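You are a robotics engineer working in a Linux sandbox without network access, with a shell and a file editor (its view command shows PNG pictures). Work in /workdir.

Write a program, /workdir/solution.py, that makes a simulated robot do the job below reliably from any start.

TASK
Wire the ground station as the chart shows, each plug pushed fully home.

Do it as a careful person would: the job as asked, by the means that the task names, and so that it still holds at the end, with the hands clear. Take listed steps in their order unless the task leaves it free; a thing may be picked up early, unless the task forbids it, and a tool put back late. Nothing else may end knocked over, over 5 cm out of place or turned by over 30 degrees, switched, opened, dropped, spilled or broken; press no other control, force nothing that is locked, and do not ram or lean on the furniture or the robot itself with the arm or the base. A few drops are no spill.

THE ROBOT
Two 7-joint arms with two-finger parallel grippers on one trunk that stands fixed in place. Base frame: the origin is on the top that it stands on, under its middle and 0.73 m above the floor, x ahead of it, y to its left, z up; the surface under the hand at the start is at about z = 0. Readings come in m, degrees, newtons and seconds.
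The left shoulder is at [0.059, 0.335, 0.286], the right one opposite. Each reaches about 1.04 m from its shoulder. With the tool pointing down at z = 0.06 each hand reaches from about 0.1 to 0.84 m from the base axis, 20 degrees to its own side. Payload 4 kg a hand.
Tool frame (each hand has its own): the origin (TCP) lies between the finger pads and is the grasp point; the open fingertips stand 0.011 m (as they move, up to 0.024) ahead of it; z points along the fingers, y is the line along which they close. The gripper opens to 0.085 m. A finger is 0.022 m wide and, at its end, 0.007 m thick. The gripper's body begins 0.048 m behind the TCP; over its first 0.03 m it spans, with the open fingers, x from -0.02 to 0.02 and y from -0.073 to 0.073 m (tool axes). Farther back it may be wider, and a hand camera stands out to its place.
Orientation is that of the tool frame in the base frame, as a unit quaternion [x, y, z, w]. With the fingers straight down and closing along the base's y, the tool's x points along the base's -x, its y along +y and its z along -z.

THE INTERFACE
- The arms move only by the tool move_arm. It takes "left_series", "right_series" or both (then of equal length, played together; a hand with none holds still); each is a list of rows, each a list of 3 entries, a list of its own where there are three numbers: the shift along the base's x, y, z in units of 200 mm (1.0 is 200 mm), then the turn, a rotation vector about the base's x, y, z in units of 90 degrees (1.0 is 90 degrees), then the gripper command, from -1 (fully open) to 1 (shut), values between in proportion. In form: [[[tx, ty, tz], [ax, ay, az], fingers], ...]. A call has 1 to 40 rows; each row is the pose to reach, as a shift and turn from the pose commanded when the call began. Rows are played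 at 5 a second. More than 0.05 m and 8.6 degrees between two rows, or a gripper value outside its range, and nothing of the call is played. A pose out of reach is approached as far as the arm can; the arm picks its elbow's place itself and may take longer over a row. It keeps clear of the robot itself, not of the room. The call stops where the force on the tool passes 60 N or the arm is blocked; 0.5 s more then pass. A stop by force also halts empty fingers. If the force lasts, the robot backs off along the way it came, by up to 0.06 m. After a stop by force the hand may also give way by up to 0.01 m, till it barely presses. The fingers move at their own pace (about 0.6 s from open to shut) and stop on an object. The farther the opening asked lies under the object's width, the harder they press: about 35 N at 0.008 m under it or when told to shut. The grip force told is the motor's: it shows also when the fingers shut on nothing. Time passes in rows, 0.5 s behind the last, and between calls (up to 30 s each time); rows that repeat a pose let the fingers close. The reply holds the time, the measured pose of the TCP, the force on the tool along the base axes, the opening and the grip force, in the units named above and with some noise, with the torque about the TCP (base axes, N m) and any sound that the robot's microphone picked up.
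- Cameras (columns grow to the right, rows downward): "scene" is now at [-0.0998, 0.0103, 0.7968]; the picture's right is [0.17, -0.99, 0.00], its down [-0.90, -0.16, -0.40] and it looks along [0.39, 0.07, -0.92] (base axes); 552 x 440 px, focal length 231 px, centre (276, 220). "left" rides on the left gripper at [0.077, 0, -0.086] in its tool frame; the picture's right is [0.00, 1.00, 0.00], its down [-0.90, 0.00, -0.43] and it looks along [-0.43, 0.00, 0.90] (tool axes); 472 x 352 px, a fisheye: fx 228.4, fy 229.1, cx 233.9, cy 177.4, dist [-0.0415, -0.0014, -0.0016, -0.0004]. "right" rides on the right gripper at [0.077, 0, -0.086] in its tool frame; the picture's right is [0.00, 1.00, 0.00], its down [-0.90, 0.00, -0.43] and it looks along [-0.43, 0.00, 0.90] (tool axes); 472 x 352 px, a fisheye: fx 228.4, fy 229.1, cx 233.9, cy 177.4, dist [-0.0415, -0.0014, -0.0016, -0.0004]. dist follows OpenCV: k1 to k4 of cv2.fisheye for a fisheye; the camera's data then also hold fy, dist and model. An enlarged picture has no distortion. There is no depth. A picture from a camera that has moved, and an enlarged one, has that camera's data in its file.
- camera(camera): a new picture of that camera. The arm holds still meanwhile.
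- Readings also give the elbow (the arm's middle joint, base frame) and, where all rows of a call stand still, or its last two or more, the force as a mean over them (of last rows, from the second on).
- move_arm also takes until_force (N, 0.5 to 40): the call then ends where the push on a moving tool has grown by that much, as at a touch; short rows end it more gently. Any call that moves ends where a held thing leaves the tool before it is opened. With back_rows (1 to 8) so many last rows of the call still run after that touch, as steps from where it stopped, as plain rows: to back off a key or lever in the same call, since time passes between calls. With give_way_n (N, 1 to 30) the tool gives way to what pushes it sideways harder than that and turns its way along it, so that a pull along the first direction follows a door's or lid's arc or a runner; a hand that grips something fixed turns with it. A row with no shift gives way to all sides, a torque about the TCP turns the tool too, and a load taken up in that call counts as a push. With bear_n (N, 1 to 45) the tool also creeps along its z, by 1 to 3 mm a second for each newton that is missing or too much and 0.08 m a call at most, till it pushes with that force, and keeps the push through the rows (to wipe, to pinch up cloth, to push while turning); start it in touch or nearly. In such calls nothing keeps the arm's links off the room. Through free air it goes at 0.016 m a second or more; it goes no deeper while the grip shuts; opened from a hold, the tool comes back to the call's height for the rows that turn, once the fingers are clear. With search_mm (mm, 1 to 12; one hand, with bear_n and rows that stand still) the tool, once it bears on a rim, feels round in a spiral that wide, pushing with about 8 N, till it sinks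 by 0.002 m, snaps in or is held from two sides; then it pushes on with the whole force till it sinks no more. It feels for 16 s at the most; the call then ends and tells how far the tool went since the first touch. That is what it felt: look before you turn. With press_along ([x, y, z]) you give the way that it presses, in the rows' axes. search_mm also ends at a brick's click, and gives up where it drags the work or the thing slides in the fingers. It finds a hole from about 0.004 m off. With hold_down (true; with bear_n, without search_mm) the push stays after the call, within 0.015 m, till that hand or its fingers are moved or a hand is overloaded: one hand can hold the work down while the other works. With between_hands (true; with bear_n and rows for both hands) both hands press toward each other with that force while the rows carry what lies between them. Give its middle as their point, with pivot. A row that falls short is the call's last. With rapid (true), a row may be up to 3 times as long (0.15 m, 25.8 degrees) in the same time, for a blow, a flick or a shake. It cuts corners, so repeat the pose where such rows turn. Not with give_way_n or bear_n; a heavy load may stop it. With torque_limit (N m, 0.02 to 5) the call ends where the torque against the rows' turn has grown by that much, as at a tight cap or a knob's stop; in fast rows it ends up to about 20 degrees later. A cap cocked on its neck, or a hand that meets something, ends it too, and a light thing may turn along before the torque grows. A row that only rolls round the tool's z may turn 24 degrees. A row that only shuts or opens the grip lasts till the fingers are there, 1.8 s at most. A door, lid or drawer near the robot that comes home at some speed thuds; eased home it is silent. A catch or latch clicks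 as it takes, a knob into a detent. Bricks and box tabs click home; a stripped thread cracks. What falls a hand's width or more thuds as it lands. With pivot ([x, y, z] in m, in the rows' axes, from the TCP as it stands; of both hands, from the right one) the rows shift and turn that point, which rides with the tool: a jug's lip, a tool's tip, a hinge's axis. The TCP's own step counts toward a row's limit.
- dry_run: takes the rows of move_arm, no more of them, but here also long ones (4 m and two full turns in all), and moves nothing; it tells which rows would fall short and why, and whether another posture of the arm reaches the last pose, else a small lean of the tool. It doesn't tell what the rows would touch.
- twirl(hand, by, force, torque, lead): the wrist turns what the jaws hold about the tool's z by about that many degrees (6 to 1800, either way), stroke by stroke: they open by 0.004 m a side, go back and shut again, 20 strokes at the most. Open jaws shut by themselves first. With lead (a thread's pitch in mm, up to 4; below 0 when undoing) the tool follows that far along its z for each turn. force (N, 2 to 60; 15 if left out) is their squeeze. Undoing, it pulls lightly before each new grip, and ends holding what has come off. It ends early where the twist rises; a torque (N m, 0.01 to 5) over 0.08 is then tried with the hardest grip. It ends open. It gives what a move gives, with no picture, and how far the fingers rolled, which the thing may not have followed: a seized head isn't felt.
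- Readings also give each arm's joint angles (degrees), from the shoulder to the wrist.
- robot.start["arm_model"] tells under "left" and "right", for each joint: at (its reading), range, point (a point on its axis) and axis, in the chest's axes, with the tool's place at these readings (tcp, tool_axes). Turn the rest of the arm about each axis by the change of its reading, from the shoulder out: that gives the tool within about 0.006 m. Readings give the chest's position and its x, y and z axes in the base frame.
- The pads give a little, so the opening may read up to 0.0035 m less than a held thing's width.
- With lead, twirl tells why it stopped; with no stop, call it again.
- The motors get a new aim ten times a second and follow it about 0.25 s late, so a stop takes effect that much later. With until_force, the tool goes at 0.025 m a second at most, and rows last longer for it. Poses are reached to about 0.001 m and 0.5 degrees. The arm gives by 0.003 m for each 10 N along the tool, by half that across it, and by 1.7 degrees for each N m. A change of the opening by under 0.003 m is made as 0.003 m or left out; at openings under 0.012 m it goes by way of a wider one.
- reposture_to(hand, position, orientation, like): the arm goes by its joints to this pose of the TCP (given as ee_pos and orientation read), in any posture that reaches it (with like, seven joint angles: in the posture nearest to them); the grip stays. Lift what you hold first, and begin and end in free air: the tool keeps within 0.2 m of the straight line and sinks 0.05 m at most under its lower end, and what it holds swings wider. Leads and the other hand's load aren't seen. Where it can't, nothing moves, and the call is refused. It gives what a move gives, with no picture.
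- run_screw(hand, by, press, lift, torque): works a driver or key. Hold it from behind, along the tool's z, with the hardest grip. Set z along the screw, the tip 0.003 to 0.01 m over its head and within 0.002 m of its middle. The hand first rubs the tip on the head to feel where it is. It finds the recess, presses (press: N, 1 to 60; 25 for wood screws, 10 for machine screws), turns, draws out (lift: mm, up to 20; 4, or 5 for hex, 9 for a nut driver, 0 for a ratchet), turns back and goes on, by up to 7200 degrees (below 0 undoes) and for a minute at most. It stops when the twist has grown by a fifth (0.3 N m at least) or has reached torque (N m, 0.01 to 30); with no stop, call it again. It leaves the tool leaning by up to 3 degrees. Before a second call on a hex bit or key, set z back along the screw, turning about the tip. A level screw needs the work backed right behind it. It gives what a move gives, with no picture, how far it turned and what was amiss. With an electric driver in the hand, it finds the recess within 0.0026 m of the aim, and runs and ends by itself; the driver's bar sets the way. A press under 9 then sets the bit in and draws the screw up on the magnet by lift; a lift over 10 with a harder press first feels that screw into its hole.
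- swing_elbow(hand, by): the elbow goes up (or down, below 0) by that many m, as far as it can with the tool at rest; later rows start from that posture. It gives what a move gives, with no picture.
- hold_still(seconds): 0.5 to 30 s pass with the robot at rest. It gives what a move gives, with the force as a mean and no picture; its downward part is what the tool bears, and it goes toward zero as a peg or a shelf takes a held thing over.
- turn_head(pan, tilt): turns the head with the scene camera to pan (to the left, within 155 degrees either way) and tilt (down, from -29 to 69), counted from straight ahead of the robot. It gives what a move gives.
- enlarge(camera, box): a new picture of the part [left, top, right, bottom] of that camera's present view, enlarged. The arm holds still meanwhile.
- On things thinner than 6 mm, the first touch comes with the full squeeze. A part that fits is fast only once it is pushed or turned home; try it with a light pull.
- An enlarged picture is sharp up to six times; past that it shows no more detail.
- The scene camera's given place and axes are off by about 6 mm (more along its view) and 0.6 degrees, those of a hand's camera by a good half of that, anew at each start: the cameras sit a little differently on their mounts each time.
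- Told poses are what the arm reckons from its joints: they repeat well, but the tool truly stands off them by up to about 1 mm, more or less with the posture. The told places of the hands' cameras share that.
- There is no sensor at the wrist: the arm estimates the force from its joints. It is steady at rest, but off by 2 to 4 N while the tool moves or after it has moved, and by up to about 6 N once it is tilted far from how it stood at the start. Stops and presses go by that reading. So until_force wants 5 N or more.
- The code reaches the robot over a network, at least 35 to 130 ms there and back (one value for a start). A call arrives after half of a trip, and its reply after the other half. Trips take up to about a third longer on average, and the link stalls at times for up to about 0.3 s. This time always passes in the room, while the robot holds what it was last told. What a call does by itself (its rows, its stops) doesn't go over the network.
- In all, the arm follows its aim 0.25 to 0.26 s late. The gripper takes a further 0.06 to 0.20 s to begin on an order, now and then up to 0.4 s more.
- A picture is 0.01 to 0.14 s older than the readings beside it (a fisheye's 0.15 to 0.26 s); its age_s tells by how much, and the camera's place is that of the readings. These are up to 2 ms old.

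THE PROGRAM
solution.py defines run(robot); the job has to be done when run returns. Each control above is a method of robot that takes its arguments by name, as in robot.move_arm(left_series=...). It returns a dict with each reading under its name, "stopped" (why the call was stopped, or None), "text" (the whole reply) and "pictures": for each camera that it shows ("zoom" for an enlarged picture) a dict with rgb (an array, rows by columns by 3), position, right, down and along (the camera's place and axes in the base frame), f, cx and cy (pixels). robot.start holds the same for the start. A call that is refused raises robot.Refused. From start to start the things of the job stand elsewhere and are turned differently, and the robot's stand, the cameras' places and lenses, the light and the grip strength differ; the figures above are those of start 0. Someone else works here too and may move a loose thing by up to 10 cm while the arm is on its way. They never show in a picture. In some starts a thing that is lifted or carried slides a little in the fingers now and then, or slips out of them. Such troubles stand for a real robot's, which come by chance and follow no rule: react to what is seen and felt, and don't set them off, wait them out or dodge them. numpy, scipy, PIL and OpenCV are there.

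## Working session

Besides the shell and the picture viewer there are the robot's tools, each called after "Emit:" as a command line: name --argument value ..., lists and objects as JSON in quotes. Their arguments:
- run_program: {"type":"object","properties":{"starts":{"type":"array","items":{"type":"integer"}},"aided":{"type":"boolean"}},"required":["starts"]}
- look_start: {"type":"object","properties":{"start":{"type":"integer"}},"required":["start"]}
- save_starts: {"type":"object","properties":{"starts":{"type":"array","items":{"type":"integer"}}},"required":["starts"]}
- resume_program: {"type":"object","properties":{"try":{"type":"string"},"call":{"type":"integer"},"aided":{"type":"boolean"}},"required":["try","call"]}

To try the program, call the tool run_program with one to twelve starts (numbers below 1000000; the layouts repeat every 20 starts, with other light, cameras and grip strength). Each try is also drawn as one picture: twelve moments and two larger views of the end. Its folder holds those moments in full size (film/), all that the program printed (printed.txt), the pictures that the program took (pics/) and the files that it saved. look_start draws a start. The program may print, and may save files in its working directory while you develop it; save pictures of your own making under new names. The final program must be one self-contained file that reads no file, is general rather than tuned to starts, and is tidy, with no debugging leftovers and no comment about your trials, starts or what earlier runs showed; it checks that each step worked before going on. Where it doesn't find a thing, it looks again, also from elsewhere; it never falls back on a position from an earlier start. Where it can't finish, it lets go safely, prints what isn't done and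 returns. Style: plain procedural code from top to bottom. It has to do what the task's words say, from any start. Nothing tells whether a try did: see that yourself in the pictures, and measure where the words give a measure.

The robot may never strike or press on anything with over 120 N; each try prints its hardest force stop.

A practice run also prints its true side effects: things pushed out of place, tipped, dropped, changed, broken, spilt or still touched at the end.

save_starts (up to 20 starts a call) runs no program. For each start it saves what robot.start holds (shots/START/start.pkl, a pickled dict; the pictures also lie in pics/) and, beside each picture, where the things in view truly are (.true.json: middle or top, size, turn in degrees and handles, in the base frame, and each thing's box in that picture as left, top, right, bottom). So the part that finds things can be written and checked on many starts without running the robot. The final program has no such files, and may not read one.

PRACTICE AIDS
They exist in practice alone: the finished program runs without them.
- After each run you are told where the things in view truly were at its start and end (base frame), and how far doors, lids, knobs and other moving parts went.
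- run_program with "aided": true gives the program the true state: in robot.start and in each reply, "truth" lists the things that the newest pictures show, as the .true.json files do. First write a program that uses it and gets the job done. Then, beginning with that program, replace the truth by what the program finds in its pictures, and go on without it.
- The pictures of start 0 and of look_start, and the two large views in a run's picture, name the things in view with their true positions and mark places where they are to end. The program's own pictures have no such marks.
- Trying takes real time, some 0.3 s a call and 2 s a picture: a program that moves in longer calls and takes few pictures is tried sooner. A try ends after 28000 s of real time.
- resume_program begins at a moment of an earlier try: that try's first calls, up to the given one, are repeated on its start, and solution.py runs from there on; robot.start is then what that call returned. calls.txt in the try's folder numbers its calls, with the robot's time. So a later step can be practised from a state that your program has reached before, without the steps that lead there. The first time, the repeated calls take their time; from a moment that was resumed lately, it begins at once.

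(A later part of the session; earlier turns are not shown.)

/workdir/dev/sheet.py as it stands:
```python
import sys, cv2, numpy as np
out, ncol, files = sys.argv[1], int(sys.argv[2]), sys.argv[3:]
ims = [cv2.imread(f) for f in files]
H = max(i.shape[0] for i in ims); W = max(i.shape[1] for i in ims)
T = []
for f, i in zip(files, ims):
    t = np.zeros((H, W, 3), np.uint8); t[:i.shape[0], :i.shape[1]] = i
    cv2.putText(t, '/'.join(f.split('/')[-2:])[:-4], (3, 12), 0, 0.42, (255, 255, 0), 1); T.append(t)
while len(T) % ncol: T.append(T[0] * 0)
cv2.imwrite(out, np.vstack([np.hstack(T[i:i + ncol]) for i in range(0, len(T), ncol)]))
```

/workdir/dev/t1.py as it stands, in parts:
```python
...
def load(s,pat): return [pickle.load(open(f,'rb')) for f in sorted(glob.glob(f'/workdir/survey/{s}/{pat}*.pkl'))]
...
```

```bash
cd /workdir && cp solution.py dev/v1_dev.py && cut -c1-250 runs/013_start0/log.txt | sed -E 's/J \[[^]]*\] E \[[^]]*\]//' | sed -n '1,200p' | grep -vE '^ +[0-9]+ +[0-9.]+ +> dry' | sed -n '8,75p'; tail -1 runs/013_start0/log.txt; python dev/sheet.py tmp/a.png 2 runs/013_start0/*look.png
```

```text
  12   10.5 = [[0 6] [1 2] [3 7] [4 8] [5 9]]
  14   12.2 correct_hand_camera [left]
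  15   14.3   > l 3  [0.2817, 0.5356, 0.22] F [1.1, 1.0, -0.7] w 0.0116     1.3s
  16   14.3 = True
  16   14.3 measure_station [left]
  18   19.6   > l 16  [0.4058, 0.264, 0.0845] F [1.1, 1.5, -0.2] w 0.0852     3.0s
  21   22.9   > l 13  [0.4028, -0.0667, 0.0848] F [0.3, 1.0, -0.7] w 0.0852     2.4s
  24   25.5   > l 9  [0.4026, -0.2423, 0.0849] F [1.5, 1.2, -1.3] w 0.0852     1.4s
  26   31.0   > l 24  [0.2816, 0.5358, 0.2204] F [0.6, -0.7, 1.0] w 0.0216     3.2s
  26   31.0   rings [0, 6, 9] [[-0.0, 0.4], [0.1, 0.2], [-0.1, -0.7]]
  26   31.0 = {origin=[0.4728 0.0094 0.  ] yaw=0.0001305}
  26   31.0 correct_hand_camera [right]
  27   32.8   > r 3  [0.2818, -0.5361, 0.22] F [-0.4, -0.3, -0.1] w 0.0124     1.1s
  28   32.8 = True
  28   32.8 measure_station [right]
  30   37.9   > r 16  [0.4025, -0.2418, 0.0853] F [0.3, 0.2, -1.5] w 0.0852     2.7s
  33   40.3   > r 8  [0.4038, -0.0672, 0.0847] F [0.5, 0.0, 0.1] w 0.0852     1.7s
  36   43.2   > r 11  [0.4044, 0.2101, 0.0844] F [0.6, -0.7, -0.3] w 0.0852     1.8s
  38   48.7   > r 24  [0.2816, -0.5357, 0.2208] F [1.6, 0.0, -0.2] w 0.0213     3.1s
  38   48.7   rings [9, 6, 1] [[-0.3, -0.1], [0.5, 0.0], [-0.2, 0.1]]
  38   48.7 = {origin=[0.4719 0.0075 0.  ] yaw=0.000162}
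  42   48.7 LOOK R (-253,-138,-86;0.82) (-282,301,93;0.83) c2 | R (-115,287,95;0.83) (-72,-150,-84;0.82) c2 | R (-131,117,83;0.82) (-186,-318,-97;0.75) c2 | Y (-111,-193,-79;0.75) (-174,240,91;0.79) c3 | Y (-238,-241,-101;0.70) (-259,194,98;0.78) c3 
  43   48.7 STEP R (-72,-150,-84;0.82) right tips 1.8 open 21 lean 0 run None to [-93. -66.] cost 0.82 3.1s
  43   48.7 take []
  44   58.0   > r 17  [0.4004, -0.1366, 0.0811] F [1.3, 0.1, -1.6] w 0.0213     2.7s
  44   58.0   sight_plug [right]
  45   58.0     true [ 0.401 -0.143  0.006] 90 in tool [-6.3  0.3 75.1]
  45   58.0   = {score=0.9064 colour=0 heading=-1.484 socket=None centre=[ 0.4012 -0.1432 0.006 ]}
  46   59.5   > r 3  [0.4009, -0.1379, 0.0423] F [1.1, -0.9, -0.1] w 0.0213     1.0s
  47   61.3   > r 6 {'until_force': 8} [0.4009, -0.1391, 0.0255] F [0.6, -1.4, -0.2] w 0.0213     1.7s
  48   62.9   > r 3  [0.4009, -0.139, 0.0255] F [0.6, -1.4, -0.2] w 0.0121     1.7s
  48   62.9 = True
  48   62.9 shift []
  49   65.3   > r 9  [0.3803, -0.056, 0.0447] F [1.5, -1.5, -1.6] w 0.0121     4.1s
  50   67.0   > r 6 {'until_force': 8} [0.3794, -0.0559, 0.0277] F [1.1, -0.4, -0.1] w 0.0121     3.3s
  51   68.6   > r 3  [0.3795, -0.0559, 0.0278] F [1.0, -0.4, 0.0] w 0.0248     2.2s
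  52   70.0   > r 4  [0.3796, -0.056, 0.0836] F [0.0, -0.7, -0.7] w 0.0248     1.5s
  52   70.0 = True
  53   74.0 > r 17  [0.2815, -0.5359, 0.2196] F [0.6, -0.6, -0.9] w 0.0248     2.3s
  55   74.0 LOOK R (-253,-138,-86;0.82) (-282,301,93;0.83) c-2 | R (-117,317,121;0.82) (-89,-79,-56;0.82) c2 | R (-132,117,78;0.82) (-186,-319,-97;0.75) c-2 | Y (-111,-193,-79;0.75) (-174,240,91;0.79) c-0 | Y (-238,-241,-101;0.70) (-259,194,98;0.78) 
  56   74.0 STEP R (-89,-79,-56;0.82) right tips 1.8 open 21 lean 0 run None to 7 cost 1.31 2.8s
  56   74.0 take []
  57   83.1   > r 18  [0.3813, -0.066, 0.0806] F [-0.6, -0.3, 0.1] w 0.0207     2.4s
  57   83.1   sight_plug [right]
  58   83.1     true [ 0.384 -0.071  0.006] 90 in tool [-5.8 -0.8 74.6]
  58   83.1   = {score=0.9053 colour=0 heading=-0.9948 socket=None centre=[ 0.3838 -0.0722 0.006 ]}
  59   84.8   > r 3  [0.3814, -0.068, 0.0423] F [0.8, -1.6, -0.4] w 0.0207     1.2s
  60   86.5   > r 6 {'until_force': 8} [0.3811, -0.068, 0.0268] F [1.1, -0.8, 0.1] w 0.0207     1.6s
  61   87.9   > r 3  [0.3812, -0.068, 0.027] F [1.1, -0.9, 0.6] w 0.0121     1.5s
  61   87.9 = True
  61   87.9 plug_in []
  62   91.3   > r 14  [0.418, -0.1233, 0.062] F [-0.4, -1.3, -0.3] w 0.0121     7.1s
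  62   91.3   see_hold [right 0]
  63   91.3     true [ 0.422 -0.123  0.041] 90 in tool [-4.1  0.3 21. ]
  63   91.3   = {nose=[-0.018  0.   0.0202] lean=0}
  64   92.8   > r 4  [0.441, -0.1225, 0.0619] F [0.1, -1.5, -1.0] w 0.0121     2.4s
  65   93.8   > r 2  [0.4397, -0.1224, 0.0619] F [0.1, -1.7, -0.8] w 0.0121     1.3s
  65   93.8   push_home [right 7]
  66   95.9     > r 9 {'until_force': 7} [0.45, -0.1212, 0.0631] F [0.5, 2.1, -1.4] w 0.0121    stopped in row 7 (right hand): the force on the tool changed by as much as was asked; the commanded
  67   98.3     > r 9 {'until_force': 20} [0.4563, -0.1212, 0.0631] F [-12.8, -0.8, 5.4] w 0.0121  snap   3.6s
  67   98.3   = True
  68  100.1   > r 3  [0.4562, -0.1212, 0.0631] F [1.1, -1.2, -0.3] w 0.0207     1.7s
  69  101.5   > r 4  [0.4642, -0.1226, 0.1175] F [1.1, -0.7, -0.9] w 0.0207     1.1s
  70  102.5   > r 2  [0.4574, -0.1214, 0.1184] F [0.8, -1.4, -0.6] w 0.0207     0.8s
  70  102.5   sight_plug [right]
  71  102.5     true [ 0.46  -0.121  0.042] 89 in tool [-3.7  0.2 76.4]
  71  102.5   = {score=0.8402 colour=0 heading=0.0001305 socket=7 centre=[ 0.4609 -0.1221 0.042 ]}
  71  102.5 = True
 358  607.8 real time 745
```

View /workdir/tmp/a.png

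```text
read_image /workdir/tmp/a.png failed: ret.returncode=1, ret.stderr=b'convert: the picture is 1880x5200 pixels; each side may be at most 4096\n'
```

```bash
cd /workdir && cat > dev/looks.py <<'E'
"""looks.py run [from [to]]: sheet of the look pictures of a run"""
import sys, glob, cv2, numpy as np
fs = sorted(glob.glob(f'/workdir/runs/{sys.argv[1]}*/*look.png'), key=lambda f: (f.rsplit('/', 1)[0], int(f.rsplit('/', 1)[1].split('_')[0])))
if len(sys.argv) > 2: fs = fs[int(sys.argv[2]):int(sys.argv[3]) if len(sys.argv) > 3 else None]
n = 3 if len(fs) > 6 else 2
k = 0.66 if n == 3 else 0.9
ims = []
for f in fs:
    im = cv2.imread(f); im = cv2.resize(im[40:470], None, fx=k, fy=k, interpolation=cv2.INTER_AREA)
    cv2.putText(im, f.split('/')[-2][4:] + ':' + f.split('/')[-1].split('_')[0], (5, im.shape[0] - 8), 0, 0.6, (255, 255, 255), 2); ims.append(im)
while len(ims) % n: ims.append(0 * ims[0])
cv2.imwrite('/workdir/tmp/a.png', np.vstack([np.hstack(ims[i:i + n]) for i in range(0, len(ims), n)]))
E
python dev/looks.py 013; grep -E 'STEP|push_home|until_force.: (7|20)|bear|= False' runs/013_start0/log.txt | sed -E 's/J \[[^]]*\] E \[[^]]*\]//; s/stopped in row.*: the force on the tool changed.*commanded/FORCE/; s/w 0.01[0-9]*//' | cut -c1-150
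```

```text
  43   48.7 STEP R (-72,-150,-84;0.82) right tips 1.8 open 21 lean 0 run None to [-93. -66.] cost 0.82 3.1s
  56   74.0 STEP R (-89,-79,-56;0.82) right tips 1.8 open 21 lean 0 run None to 7 cost 1.31 2.8s
  65   93.8   push_home [right 7]
  66   95.9     > r 9 {'until_force': 7} [0.45, -0.1212, 0.0631] F [0.5, 2.1, -1.4]     FORCE pose now l 3.2s
  67   98.3     > r 9 {'until_force': 20} [0.4563, -0.1212, 0.0631] F [-12.8, -0.8, 5.4]   snap   3.6s
  75  106.6 STEP R (-120,241,85;0.82) left tips 1.8 open 21 lean 0 run None to 3 cost 0.00 2.5s
  83  124.1   push_home [left 3]
  84  125.7     > l 8 {'until_force': 7} [0.4498, 0.0951, 0.0624] F [1.7, -0.5, -1.2]     FORCE pose now li 2.4s
  85  128.1     > l 9 {'until_force': 20} [0.4561, 0.0949, 0.0626] F [-12.3, 1.6, 3.5]   snap   3.3s
  93  136.4 STEP Y (-111,-193,-79;0.74) right tips 1.8 open 21 lean 0 run None to 8 cost 1.58 1.7s
 101  153.8   push_home [right 8]
 102  155.9     > r 10 {'until_force': 7} [0.4502, -0.191, 0.0613] F [0.9, 0.0, -3.2]     FORCE pose now l 3.4s
 103  158.3     > r 9 {'until_force': 20} [0.456, -0.1909, 0.0618] F [-14.7, 0.6, 0.1]   snap   2.5s
 111  166.8 STEP Y (-166,168,95;0.79) left tips 1.8 open 21 lean 0 run None to 4 cost 0.00 1.6s
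 119  184.0   push_home [left 4]
 120  185.4     > l 10 {'until_force': 7} [0.4409, 0.0434, 0.0619] F [-1.1, 1.2, -2.3]     FORCE pose now li 2.1s
 121  202.6     > l 3 {'bear_n': 20, 'search_mm': 5} [0.4451, 0.043, 0.0566] F [-7.7, -2.8, -1.7]    [[0.004, -0.0002, -0.0052]]  23.9s
 121  202.6   = False
 125  207.0 = False
 129  211.3 STEP Y (-28,38,-2;0.69) left tips 1.8 open 21 lean 0 run None to 4 cost 0.00 1.5s
 138  228.3   push_home [left 4]
 139  230.3     > l 10 {'until_force': 7} [0.4492, 0.0431, 0.0612] F [0.4, -0.5, -4.6]     FORCE pose now li 3.2s
 140  232.7     > l 9 {'until_force': 20} [0.4542, 0.0432, 0.0615] F [-13.4, 2.2, -1.4]      3.2s
 140  232.7   = False
 144  237.1 = False
 148  241.4 STEP Y S4(3.8,0.61) left tips 37.8 open 21 lean 0 run None to 4 cost 0.00 1.5s
 153  254.1   push_home [left 4]
 154  255.3     > l 4 {'until_force': 7} [0.4533, 0.0434, 0.062] F [1.7, 0.1, -1.3]   snap  FORCE pose now li 1.8s
 161  262.3 STEP R (-130,115,87;0.82) left tips 1.8 open 21 lean 0 run None to 0 cost 1.90 1.6s
 174  284.6 = False
 178  288.6 STEP R (-22,258,18;0.74) left tips 3.8 open 21 lean 13 run None to [-112.  257.] cost 0.87 1.9s
 191  311.3 STEP R (-103,258,18;0.80) left tips 1.8 open 21 lean 0 run None to 0 cost 1.70 2.3s
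 204  331.8 = False
 208  335.9 STEP R (-22,266,29;0.73) left tips 5.3 open 21 lean 19 run None to [-94. 244.] cost 0.91 2.1s
 221  360.9 STEP R (-83,248,20;0.79) left tips 1.8 open 21 lean 0 run None to 0 cost 1.61 1.6s
 231  378.8   push_home [left 0]
 232  380.4     > l 8 {'until_force': 7} [0.4486, 0.2622, 0.063] F [3.0, 1.4, -2.0]     FORCE pose now li 2.6s
 233  394.8     > l 3 {'bear_n': 20, 'search_mm': 5} [0.4539, 0.2629, 0.0664] F [-0.2, 0.6, -1.4]    [[0.0047, 0.0006, 0.0034]] stopped in row 3 (left
 233  394.8   = False
 236  397.6 = False
 240  402.0 STEP R S0(6.7,0.63) left tips 37.8 open 21 lean 0 run None to 0 cost 0.00 2.2s
 245  414.1   push_home [left 0]
 246  415.3     > l 6 {'until_force': 7} [0.4482, 0.2613, 0.0623] F [0.3, -2.8, 0.6]     FORCE pose now li 1.9s
 247  423.4     > l 3 {'bear_n': 20, 'search_mm': 5} [0.4559, 0.262, 0.0649] F [-1.3, 0.2, -0.1]   snap [[0.0074, 0.0006, 0.0025]] stopped in row 3 (l
 254  430.5 STEP R (-167,-125,-103;0.80) right tips 4.5 open 21 lean 0 run None to 6 cost 0.10 1.9s
 262  448.4   push_home [right 6]
 263  450.3     > r 9 {'until_force': 7} [0.4497, -0.069, 0.0647] F [0.4, 1.5, -1.2]     FORCE pose now l 4.0s
 264  452.5     > r 8 {'until_force': 20} [0.456, -0.069, 0.0649] F [-13.2, 0.4, 3.6]   snap   3.1s
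 272  460.8 STEP R (-253,-138,-86;0.82) right tips 1.8 open 21 lean 0 run None to 9 cost 3.34 2.4s
 280  477.6   push_home [right 9]
 281  479.2     > r 8 {'until_force': 7} [0.4486, -0.2451, 0.0627] F [0.9, 0.0, -1.2]     FORCE pose now l 3.3s
 282  481.4     > r 8 {'until_force': 20} [0.4552, -0.2453, 0.063] F [-12.9, 1.1, 3.6]   snap   3.3s
 290  489.7 STEP R (-248,75,100;0.82) left tips 1.8 open 21 lean 0 run None to 5 cost 0.00 1.6s
 298  507.2   push_home [left 5]
 299  508.8     > l 9 {'until_force': 7} [0.4452, -0.0171, 0.0616] F [-0.1, 0.1, -1.1]     FORCE pose now li 2.3s
 300  512.4     > l 3 {'bear_n': 20, 'search_mm': 5} [0.4555, -0.0172, 0.0626] F [-2.2, 1.3, -1.5]   snap [[0.0074, -0.0001, 0.0009]] stopped in row 3
 307  519.7 STEP Y (-238,-245,-101;0.70) left tips 1.8 open 21 lean 0 run None to 2 cost 4.04 1.3s
 315  539.0   push_home [left 2]
 316  540.6     > l 10 {'until_force': 7} [0.4452, 0.1473, 0.0621] F [2.1, -0.2, -1.5]     FORCE pose now li 2.7s
 317  543.0     > l 9 {'until_force': 20} [0.4502, 0.1472, 0.0626] F [-14.4, 0.2, 4.3]      3.7s
 317  543.0   = False
 321  547.1 = False
 325  551.2 STEP Y S2(6.7,0.65) left tips 37.8 open 21 lean 0 run None to 2 cost 0.00 1.2s
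 330  561.8   push_home [left 2]
 331  562.9     > l 6 {'until_force': 7} [0.45, 0.1474, 0.0629] F [0.6, -0.9, -0.6]     FORCE pose now li 1.1s
 332  565.3     > l 9 {'until_force': 20} [0.4558, 0.1474, 0.0631] F [-15.3, -0.9, 4.6]   snap   2.7s
 340  573.6 STEP Y (-276,215,-107;0.77) right tips 1.8 open 21 lean 0 run None to 1 cost 0.43 1.1s
 349  593.5   push_home [right 1]
 350  595.7     > r 10 {'until_force': 7} [0.4493, 0.2083, 0.062] F [0.1, 2.5, -1.7]     FORCE pose now l 4.1s
 351  598.1     > r 9 {'until_force': 20} [0.4553, 0.2083, 0.0619] F [-11.1, -0.8, 0.5]   snap   3.4s
```

View /workdir/tmp/a.png

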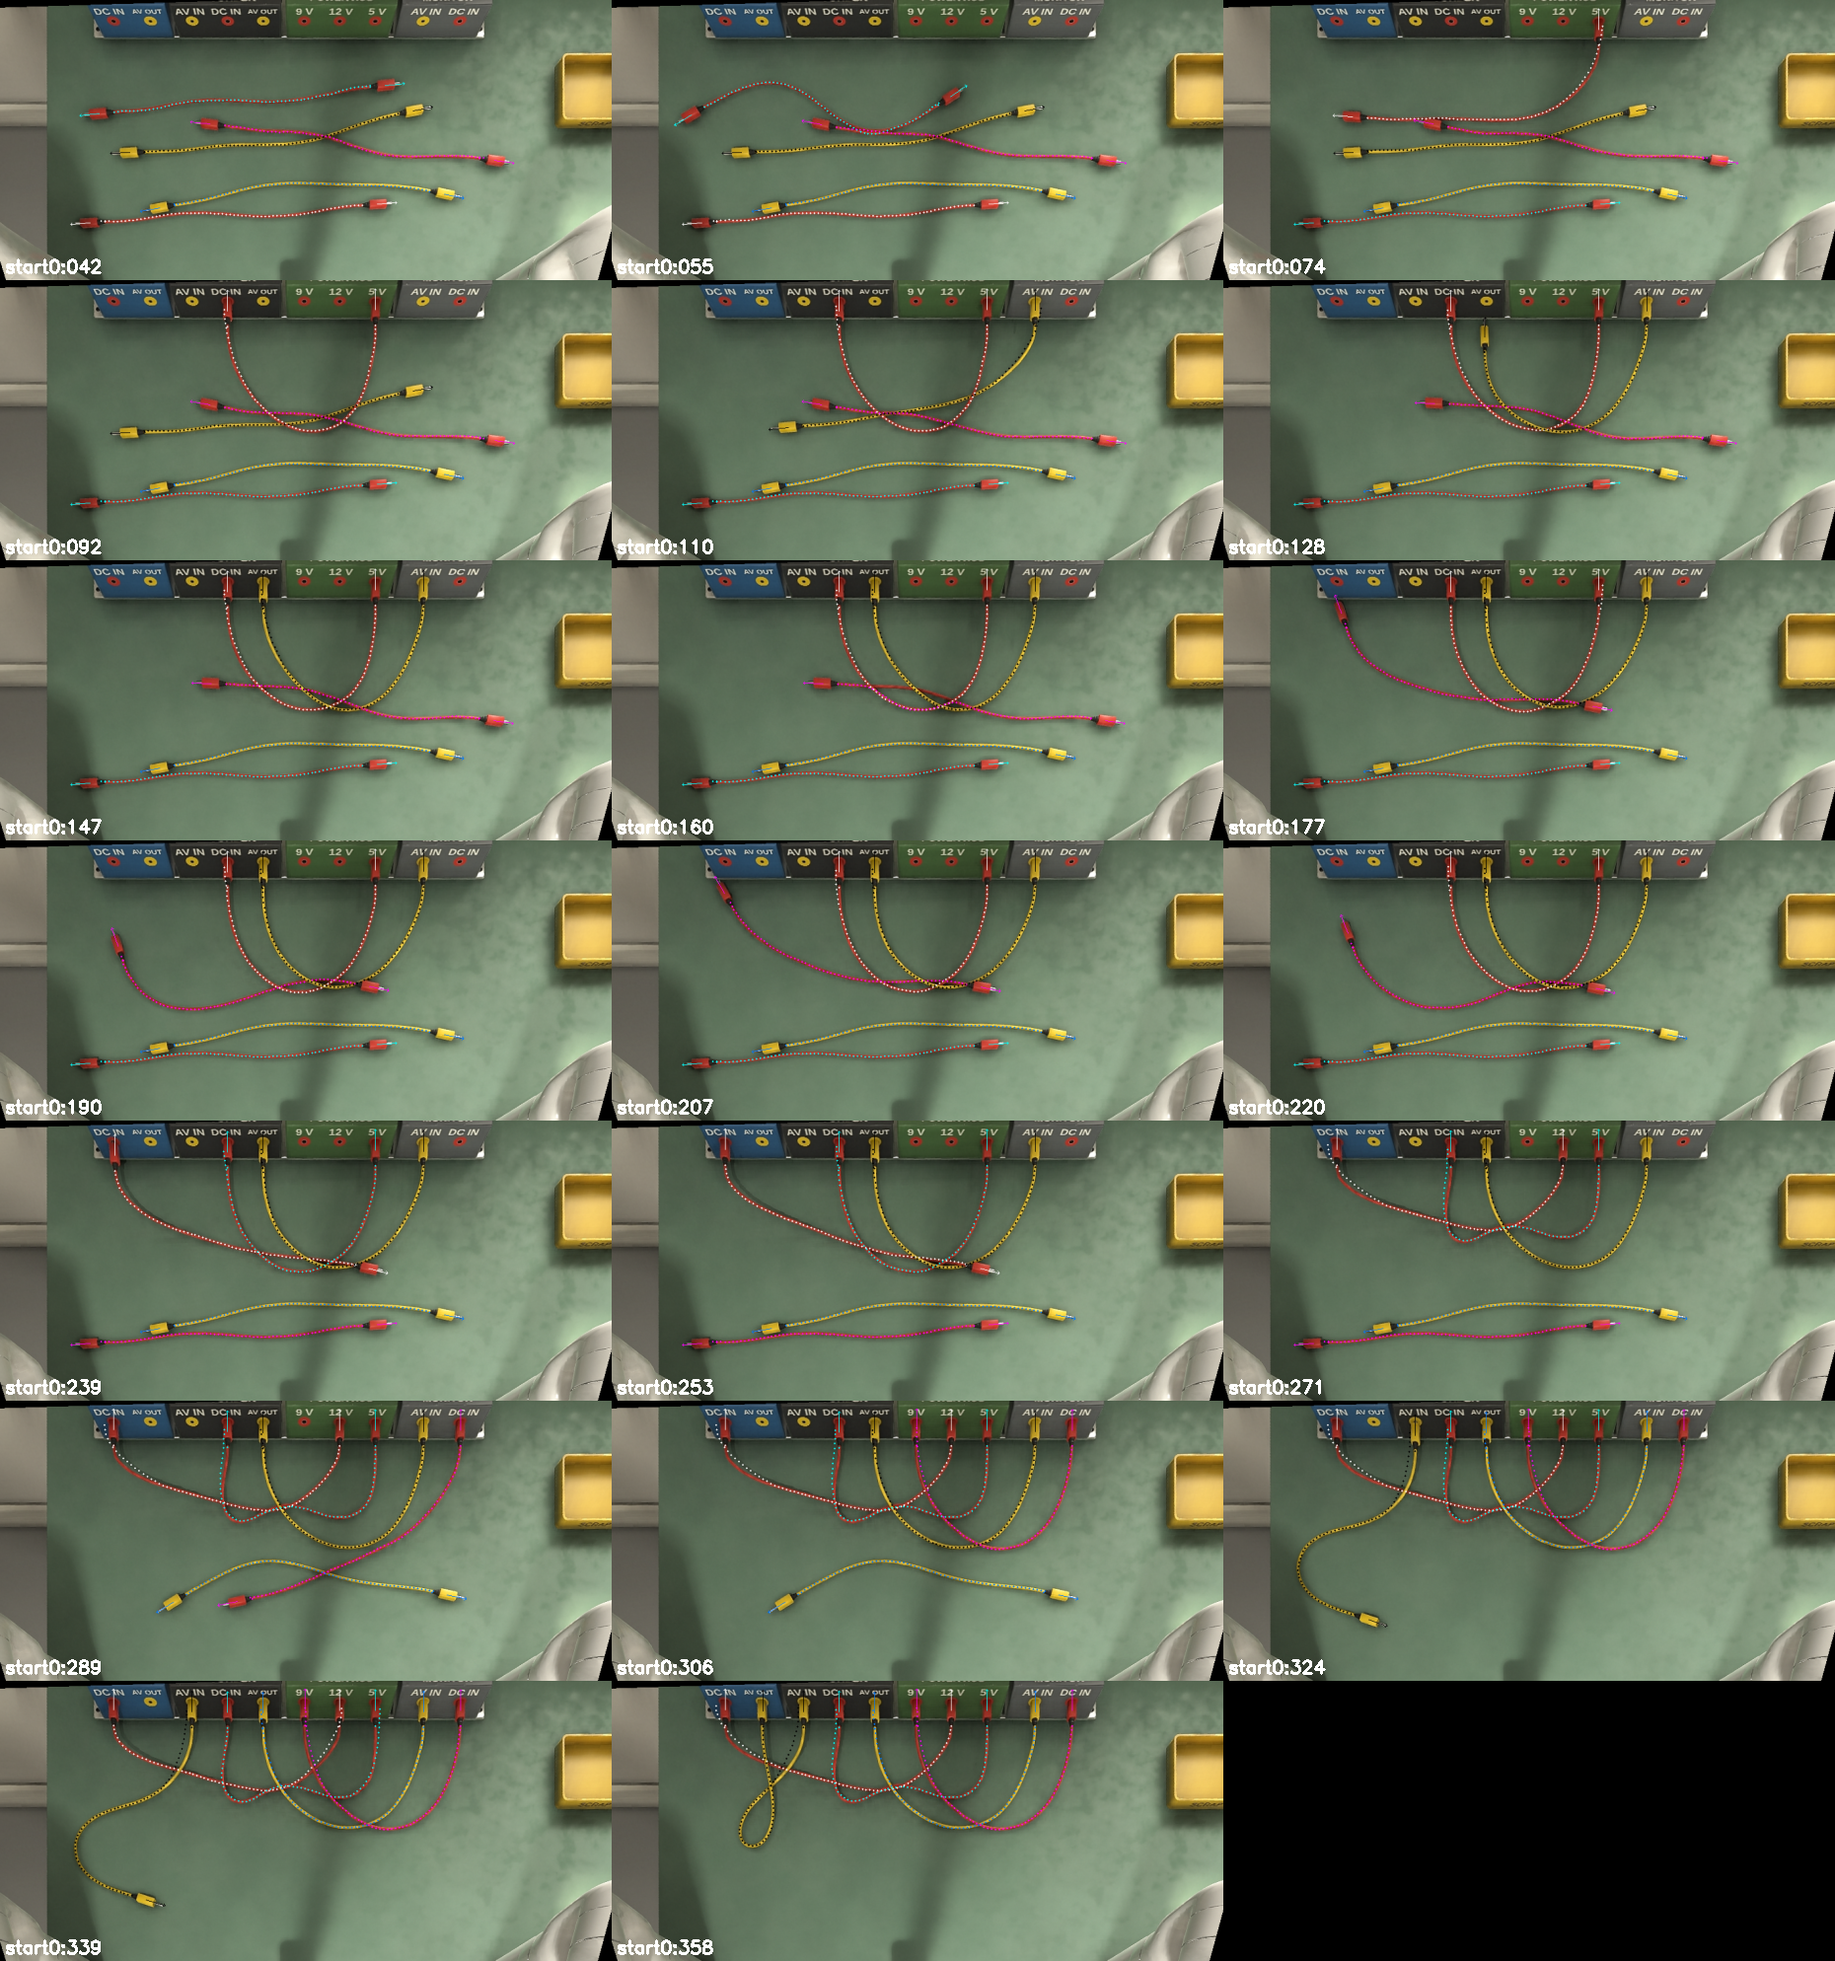

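```bash
cd /workdir && cat > dev/lg.sh <<'E'
#!/bin/bash
# lg.sh run from to
awk -v a=$2 -v b=$3 '$1>=a && $1<=b' /workdir/runs/$1*/log.txt | sed -E 's/ E \[[^]]*\]//; s/stopped in row ([0-9]+).*: the force on the tool changed.*/FORCE r\1/; s/  +/ /g' | cut -c1-${4:-210}
E
chmod +x dev/lg.sh; dev/lg.sh 013 112 121; dev/lg.sh 013 162 174; dev/lg.sh 013 226 233 300; dev/lg.sh 013 311 317
python - <<'E'
import pickle,cv2,numpy as np,glob
ims=[]
for f in sorted(glob.glob('/workdir/runs/013_start0/*hand.pkl')):
    d=pickle.load(open(f,'rb'))
    if d['radius']==0.026:
        im=cv2.resize(d['picture']['rgb'][...,::-1],(310,310),interpolation=cv2.INTER_AREA); cv2.putText(im,f.split('/')[-1][:3],(5,20),0,0.7,(255,255,255),2); ims.append(im)
while len(ims)%6: ims.append(0*ims[0])
cv2.imwrite('/workdir/tmp/b.png',np.vstack([np.hstack(ims[i:i+6]) for i in range(0,len(ims),6)]))
E
```

```text
 112 174.1 > l 15 [0.3058, 0.1726, 0.0817] F [0.5, 0.6, -1.4] w 0.0207 J [10, 25, -28, 132, 25, 27, 24] 1.8s
 112 174.1 sight_plug [left]
 113 174.1 true [0.306 0.181 0.006] 90 in tool [-8.2 -1. 75.7]
 113 174.1 = {score=0.8986 colour=1 heading=1.658 socket=None centre=[0.3066 0.178 0.006 ]}
 114 175.5 > l 3 [0.3065, 0.1737, 0.0418] F [0.2, 0.0, -0.4] w 0.0207 J [16, 31, -20, 134, 32, 19, 19] 0.8s
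 115 177.1 > l 5 {'until_force': 8} [0.3076, 0.1726, 0.0267] F [0.6, 0.6, -1.2] w 0.0207 J [19, 33, -16, 134, 35, 16, 17] 1.0s
 116 178.5 > l 3 [0.3077, 0.1726, 0.0268] F [0.9, 0.4, -1.0] w 0.0121 J [19, 33, -16, 134, 35, 16, 17] 1.3s
 116 178.5 = True
 116 178.5 plug_in []
 117 182.7 > l 18 [0.4198, 0.0436, 0.0618] F [2.4, 0.3, -0.8] w 0.0121 J [7, 50, -50, 101, 48, 53, 100] 9.9s
 117 182.7 see_hold [left 1]
 118 182.7 true [0.429 0.044 0.04 ] 107 in tool [-9.3 0.4 21.7]
 118 182.7 = {nose=[-0.018 0. 0.0202] lean=0}
 119 184.0 > l 3 [0.4371, 0.0432, 0.0621] F [0.3, 0.6, -2.3] w 0.0121 J [7, 51, -50, 98, 48, 54, 102] 2.1s
 119 184.0 push_home [left 4]
 120 185.4 > l 10 {'until_force': 7} [0.4409, 0.0434, 0.0619] F [-1.1, 1.2, -2.3] w 0.0121 J [7, 52, -50, 97, 48, 55, 103] FORCE r4
 121 202.6 > l 3 {'bear_n': 20, 'search_mm': 5} [0.4451, 0.043, 0.0566] F [-7.7, -2.8, -1.7] w 0.0121 J [7, 54, -50, 94, 46, 57, 106] [[0.004, -0.0002, -0.0052]] 23.9s
 121 202.6 = False
 162 269.8 > l 17 [0.3427, 0.1197, 0.0814] F [0.3, 0.8, -1.0] w 0.0207 J [8, 33, -38, 121, 34, 37, 20] 2.7s
 162 269.8 sight_plug [left]
 163 269.8 true [0.343 0.126 0.006] 90 in tool [-6.2 -0. 75.4]
 163 269.8 = {score=0.8999 colour=0 heading=1.536 socket=None centre=[0.3435 0.1254 0.006 ]}
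 164 271.4 > l 3 [0.3435, 0.1207, 0.0417] F [0.0, -0.2, -0.5] w 0.0207 J [13, 37, -32, 123, 40, 30, 15] 1.0s
 165 273.0 > l 5 {'until_force': 8} [0.3426, 0.1203, 0.0263] F [0.9, -0.6, -0.2] w 0.0207 J [15, 39, -29, 123, 43, 27, 13] 1.0s
 166 274.4 > l 3 [0.3427, 0.1203, 0.0262] F [0.9, -0.9, -0.3] w 0.0121 J [15, 39, -29, 123, 43, 27, 13] 1.1s
 166 274.4 = True
 166 274.4 plug_in []
 167 278.4 > l 17 [0.4198, 0.2625, 0.0616] F [0.5, 0.1, -0.9] w 0.0121 J [-29, 48, -61, 119, 58, 50, 112] 9.4s
 167 278.4 see_hold [left 0]
 168 278.4 true [0.425 0.263 0.042] 90 in tool [-5.1 0.4 19.6]
 168 278.4 = {nose=[-0.018 -0. 0.0202] lean=0}
 169 279.8 > l 4 [0.4412, 0.2618, 0.0626] F [0.3, 0.3, -0.6] w 0.0121 J [-28, 50, -61, 114, 57, 52, 116] 2.1s
 170 280.8 > l 2 [0.4413, 0.263, 0.0629] F [0.9, 0.5, -2.1] w 0.0121 J [-28, 49, -60, 115, 58, 52, 115] 1.3s
 171 281.8 > l 2 [0.4402, 0.2627, 0.0613] F [0.7, 1.3, -1.0] w 0.0121 J [-28, 50, -60, 115, 57, 52, 115] 1.4s
 172 283.2 > l 3 [0.4402, 0.2623, 0.0614] F [1.9, 0.2, -0.6] w 0.0207 J [-28, 50, -60, 115, 57, 52, 115] 1.3s
 173 284.6 > l 4 [0.441, 0.2626, 0.1168] F [0.4, 0.5, -2.4] w 0.0207 J [-32, 45, -67, 112, 49, 58, 121] 1.0s
 173 284.6 sight_plug [left]
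 174 284.6 = False
 226 372.9 > l 3 [0.3863, 0.2567, 0.0267] F [0.6, 0.3, -2.1] w 0.0121 J [-33, 82, -91, 126, 82, 86, 68] 1.7s
 226 372.9 = True
 226 372.9 plug_in []
 227 375.3 > l 9 [0.4194, 0.2617, 0.0617] F [0.8, 1.4, -0.5] w 0.0121 J [-34, 82, -97, 118, 79, 92, 94] 4.7s
 227 375.3 see_hold [left 0]
 228 375.3 true [0.425 0.262 0.041] 90 in tool [-5.7 0.3 20.7]
 228 375.3 = {nose=[-0.018 0. 0.0202] lean=0}
 229 376.8 > l 4 [0.4414, 0.2637, 0.0627] F [0.3, -0.9, -0.7] w 0.0121 J [-34, 82, -97, 115, 80, 92, 97] 2.2s
 230 377.8 > l 2 [0.4402, 0.2623, 0.0616] F [0.8, 1.1, -1.0] w 0.0121 J [-34, 82, -96, 115, 79, 92, 98] 1.7s
 231 378.8 > l 2 [0.4413, 0.2622, 0.0625] F [0.4, 0.1, -2.0] w 0.0121 J [-34, 82, -96, 115, 80, 92, 98] 1.7s
 231 378.8 push_home [left 0]
 232 380.4 > l 8 {'until_force': 7} [0.4486, 0.2622, 0.063] F [3.0, 1.4, -2.0] w 0.0121 J [-33, 82, -97, 113, 80, 93, 99] FORCE r5
 233 394.8 > l 3 {'bear_n': 20, 'search_mm': 5} [0.4539, 0.2629, 0.0664] F [-0.2, 0.6, -1.4] w 0.0121 J [-32, 82, -94, 103, 72, 95, 108] [[0.0047, 0.0006, 0.0034]] stopped in row 3 (left hand): it sank and bears again, or is held from two sides; the commanded pose is now th 26.3s
 233 394.8 = False
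 311 531.6 > l 5 {'until_force': 8} [0.2359, -0.2314, 0.0258] F [1.8, -0.4, -0.5] w 0.0207 J [43, 78, -77, 72, 75, 82, 169] 1.0s
 312 533.0 > l 3 [0.236, -0.2316, 0.0261] F [1.9, -0.3, 0.1] w 0.0121 J [43, 78, -77, 72, 75, 82, 168] 1.7s
 312 533.0 = True
 312 533.0 plug_in []
 313 537.8 > l 21 [0.4196, 0.1472, 0.0621] F [-0.6, -0.8, -1.6] w 0.0121 J [-15, 61, -74, 112, 67, 66, 91] 7.8s
 313 537.8 see_hold [left 1]
 314 537.8 true [0.428 0.147 0.042] 90 in tool [-8.3 -0.2 20.1]
 314 537.8 = {nose=[-0.018 0. 0.0202] lean=0}
 315 539.0 > l 3 [0.4368, 0.1479, 0.0623] F [1.2, -0.5, -1.8] w 0.0121 J [-15, 62, -74, 109, 67, 67, 94] 1.8s
 315 539.0 push_home [left 2]
 316 540.6 > l 10 {'until_force': 7} [0.4452, 0.1473, 0.0621] F [2.1, -0.2, -1.5] w 0.0121 J [-15, 62, -73, 107, 67, 68, 96] FORCE r5
 317 543.0 > l 9 {'until_force': 20} [0.4502, 0.1472, 0.0626] F [-14.4, 0.2, 4.3] w 0.0121 J [-15, 63, -73, 105, 66, 69, 98] 3.7s
 317 543.0 = False
```

View /workdir/tmp/b.png

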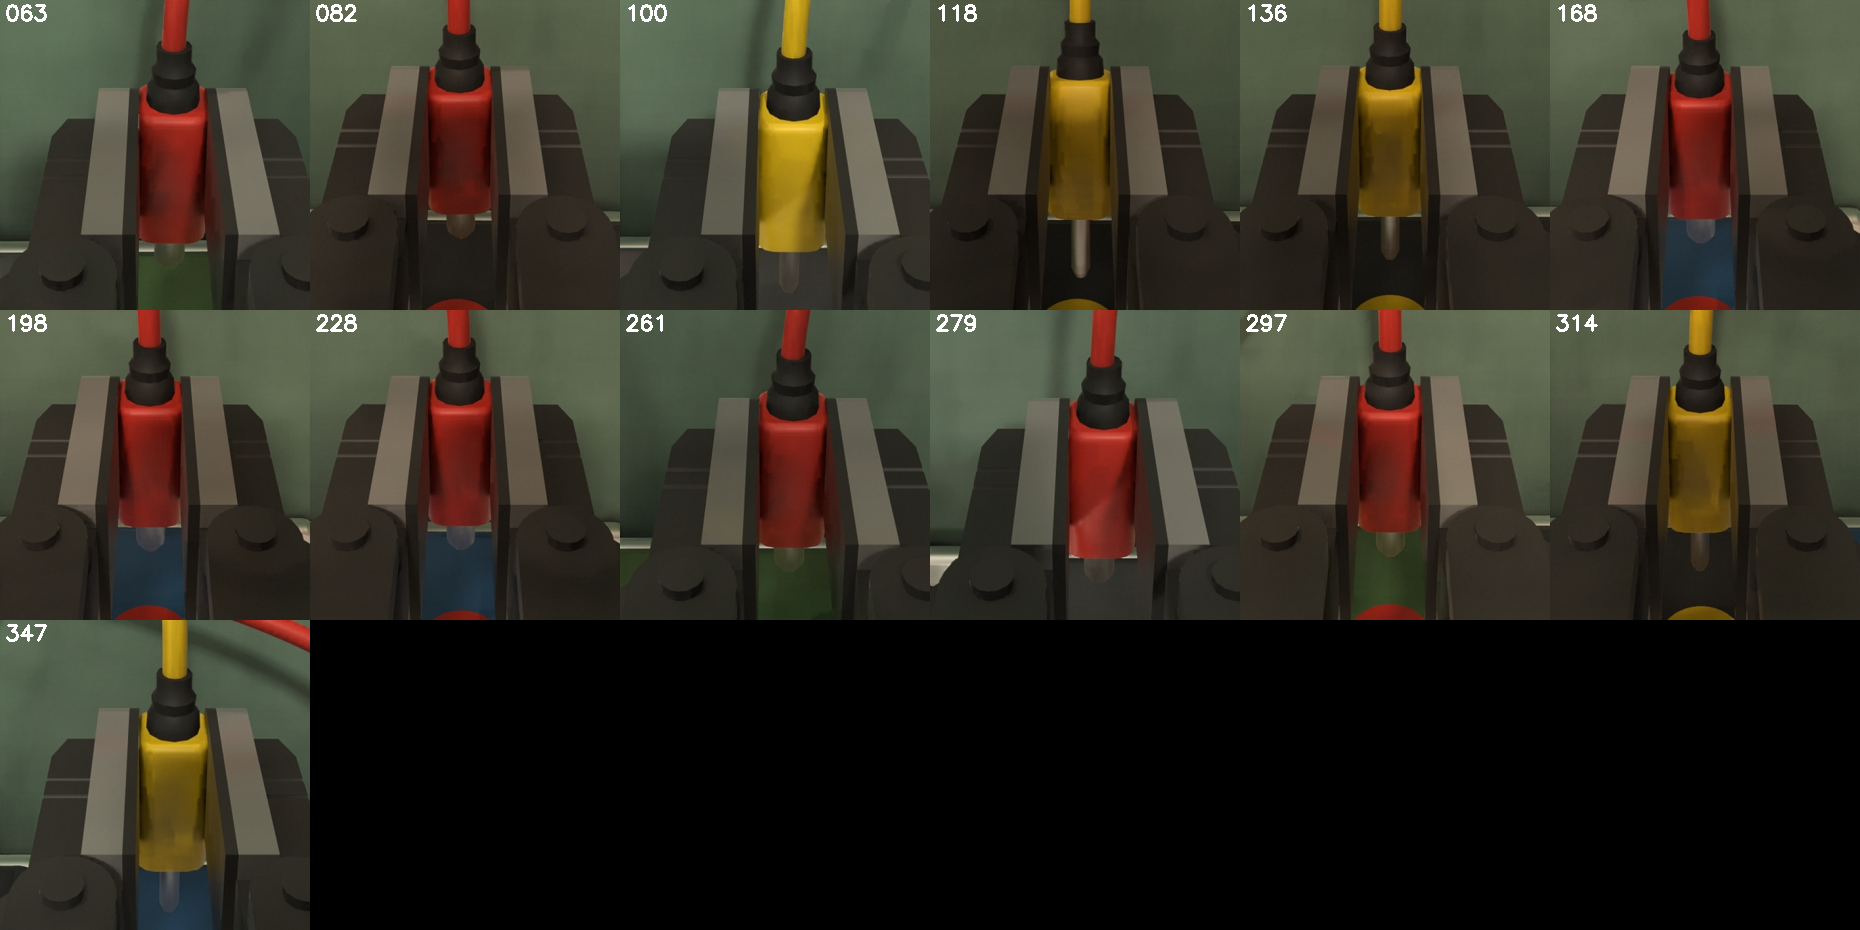

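```bash
cd /workdir && ls && ls dev && wc -l dev/p*.py
```

```text
dev
pics
runs
shots
solution.py
start0
survey
tmp
__pycache__
build.py
core.py
devextra.py
devtools.py
hooks.py
lg.sh
lib.py
looks.py
p1_basic.py
p2_chart.py
p3_leads.py
p4_motion.py
p5_cameras.py
p6_survey.py
p7_plan.py
p8_act.py
p9_main.py
sheet.py
t1.py
t2.py
t3.py
v1_dev.py
  174 dev/p1_basic.py
   71 dev/p2_chart.py
  134 dev/p3_leads.py
  179 dev/p4_motion.py
  167 dev/p5_cameras.py
   89 dev/p6_survey.py
  252 dev/p7_plan.py
  118 dev/p8_act.py
   57 dev/p9_main.py
 1241 total
```

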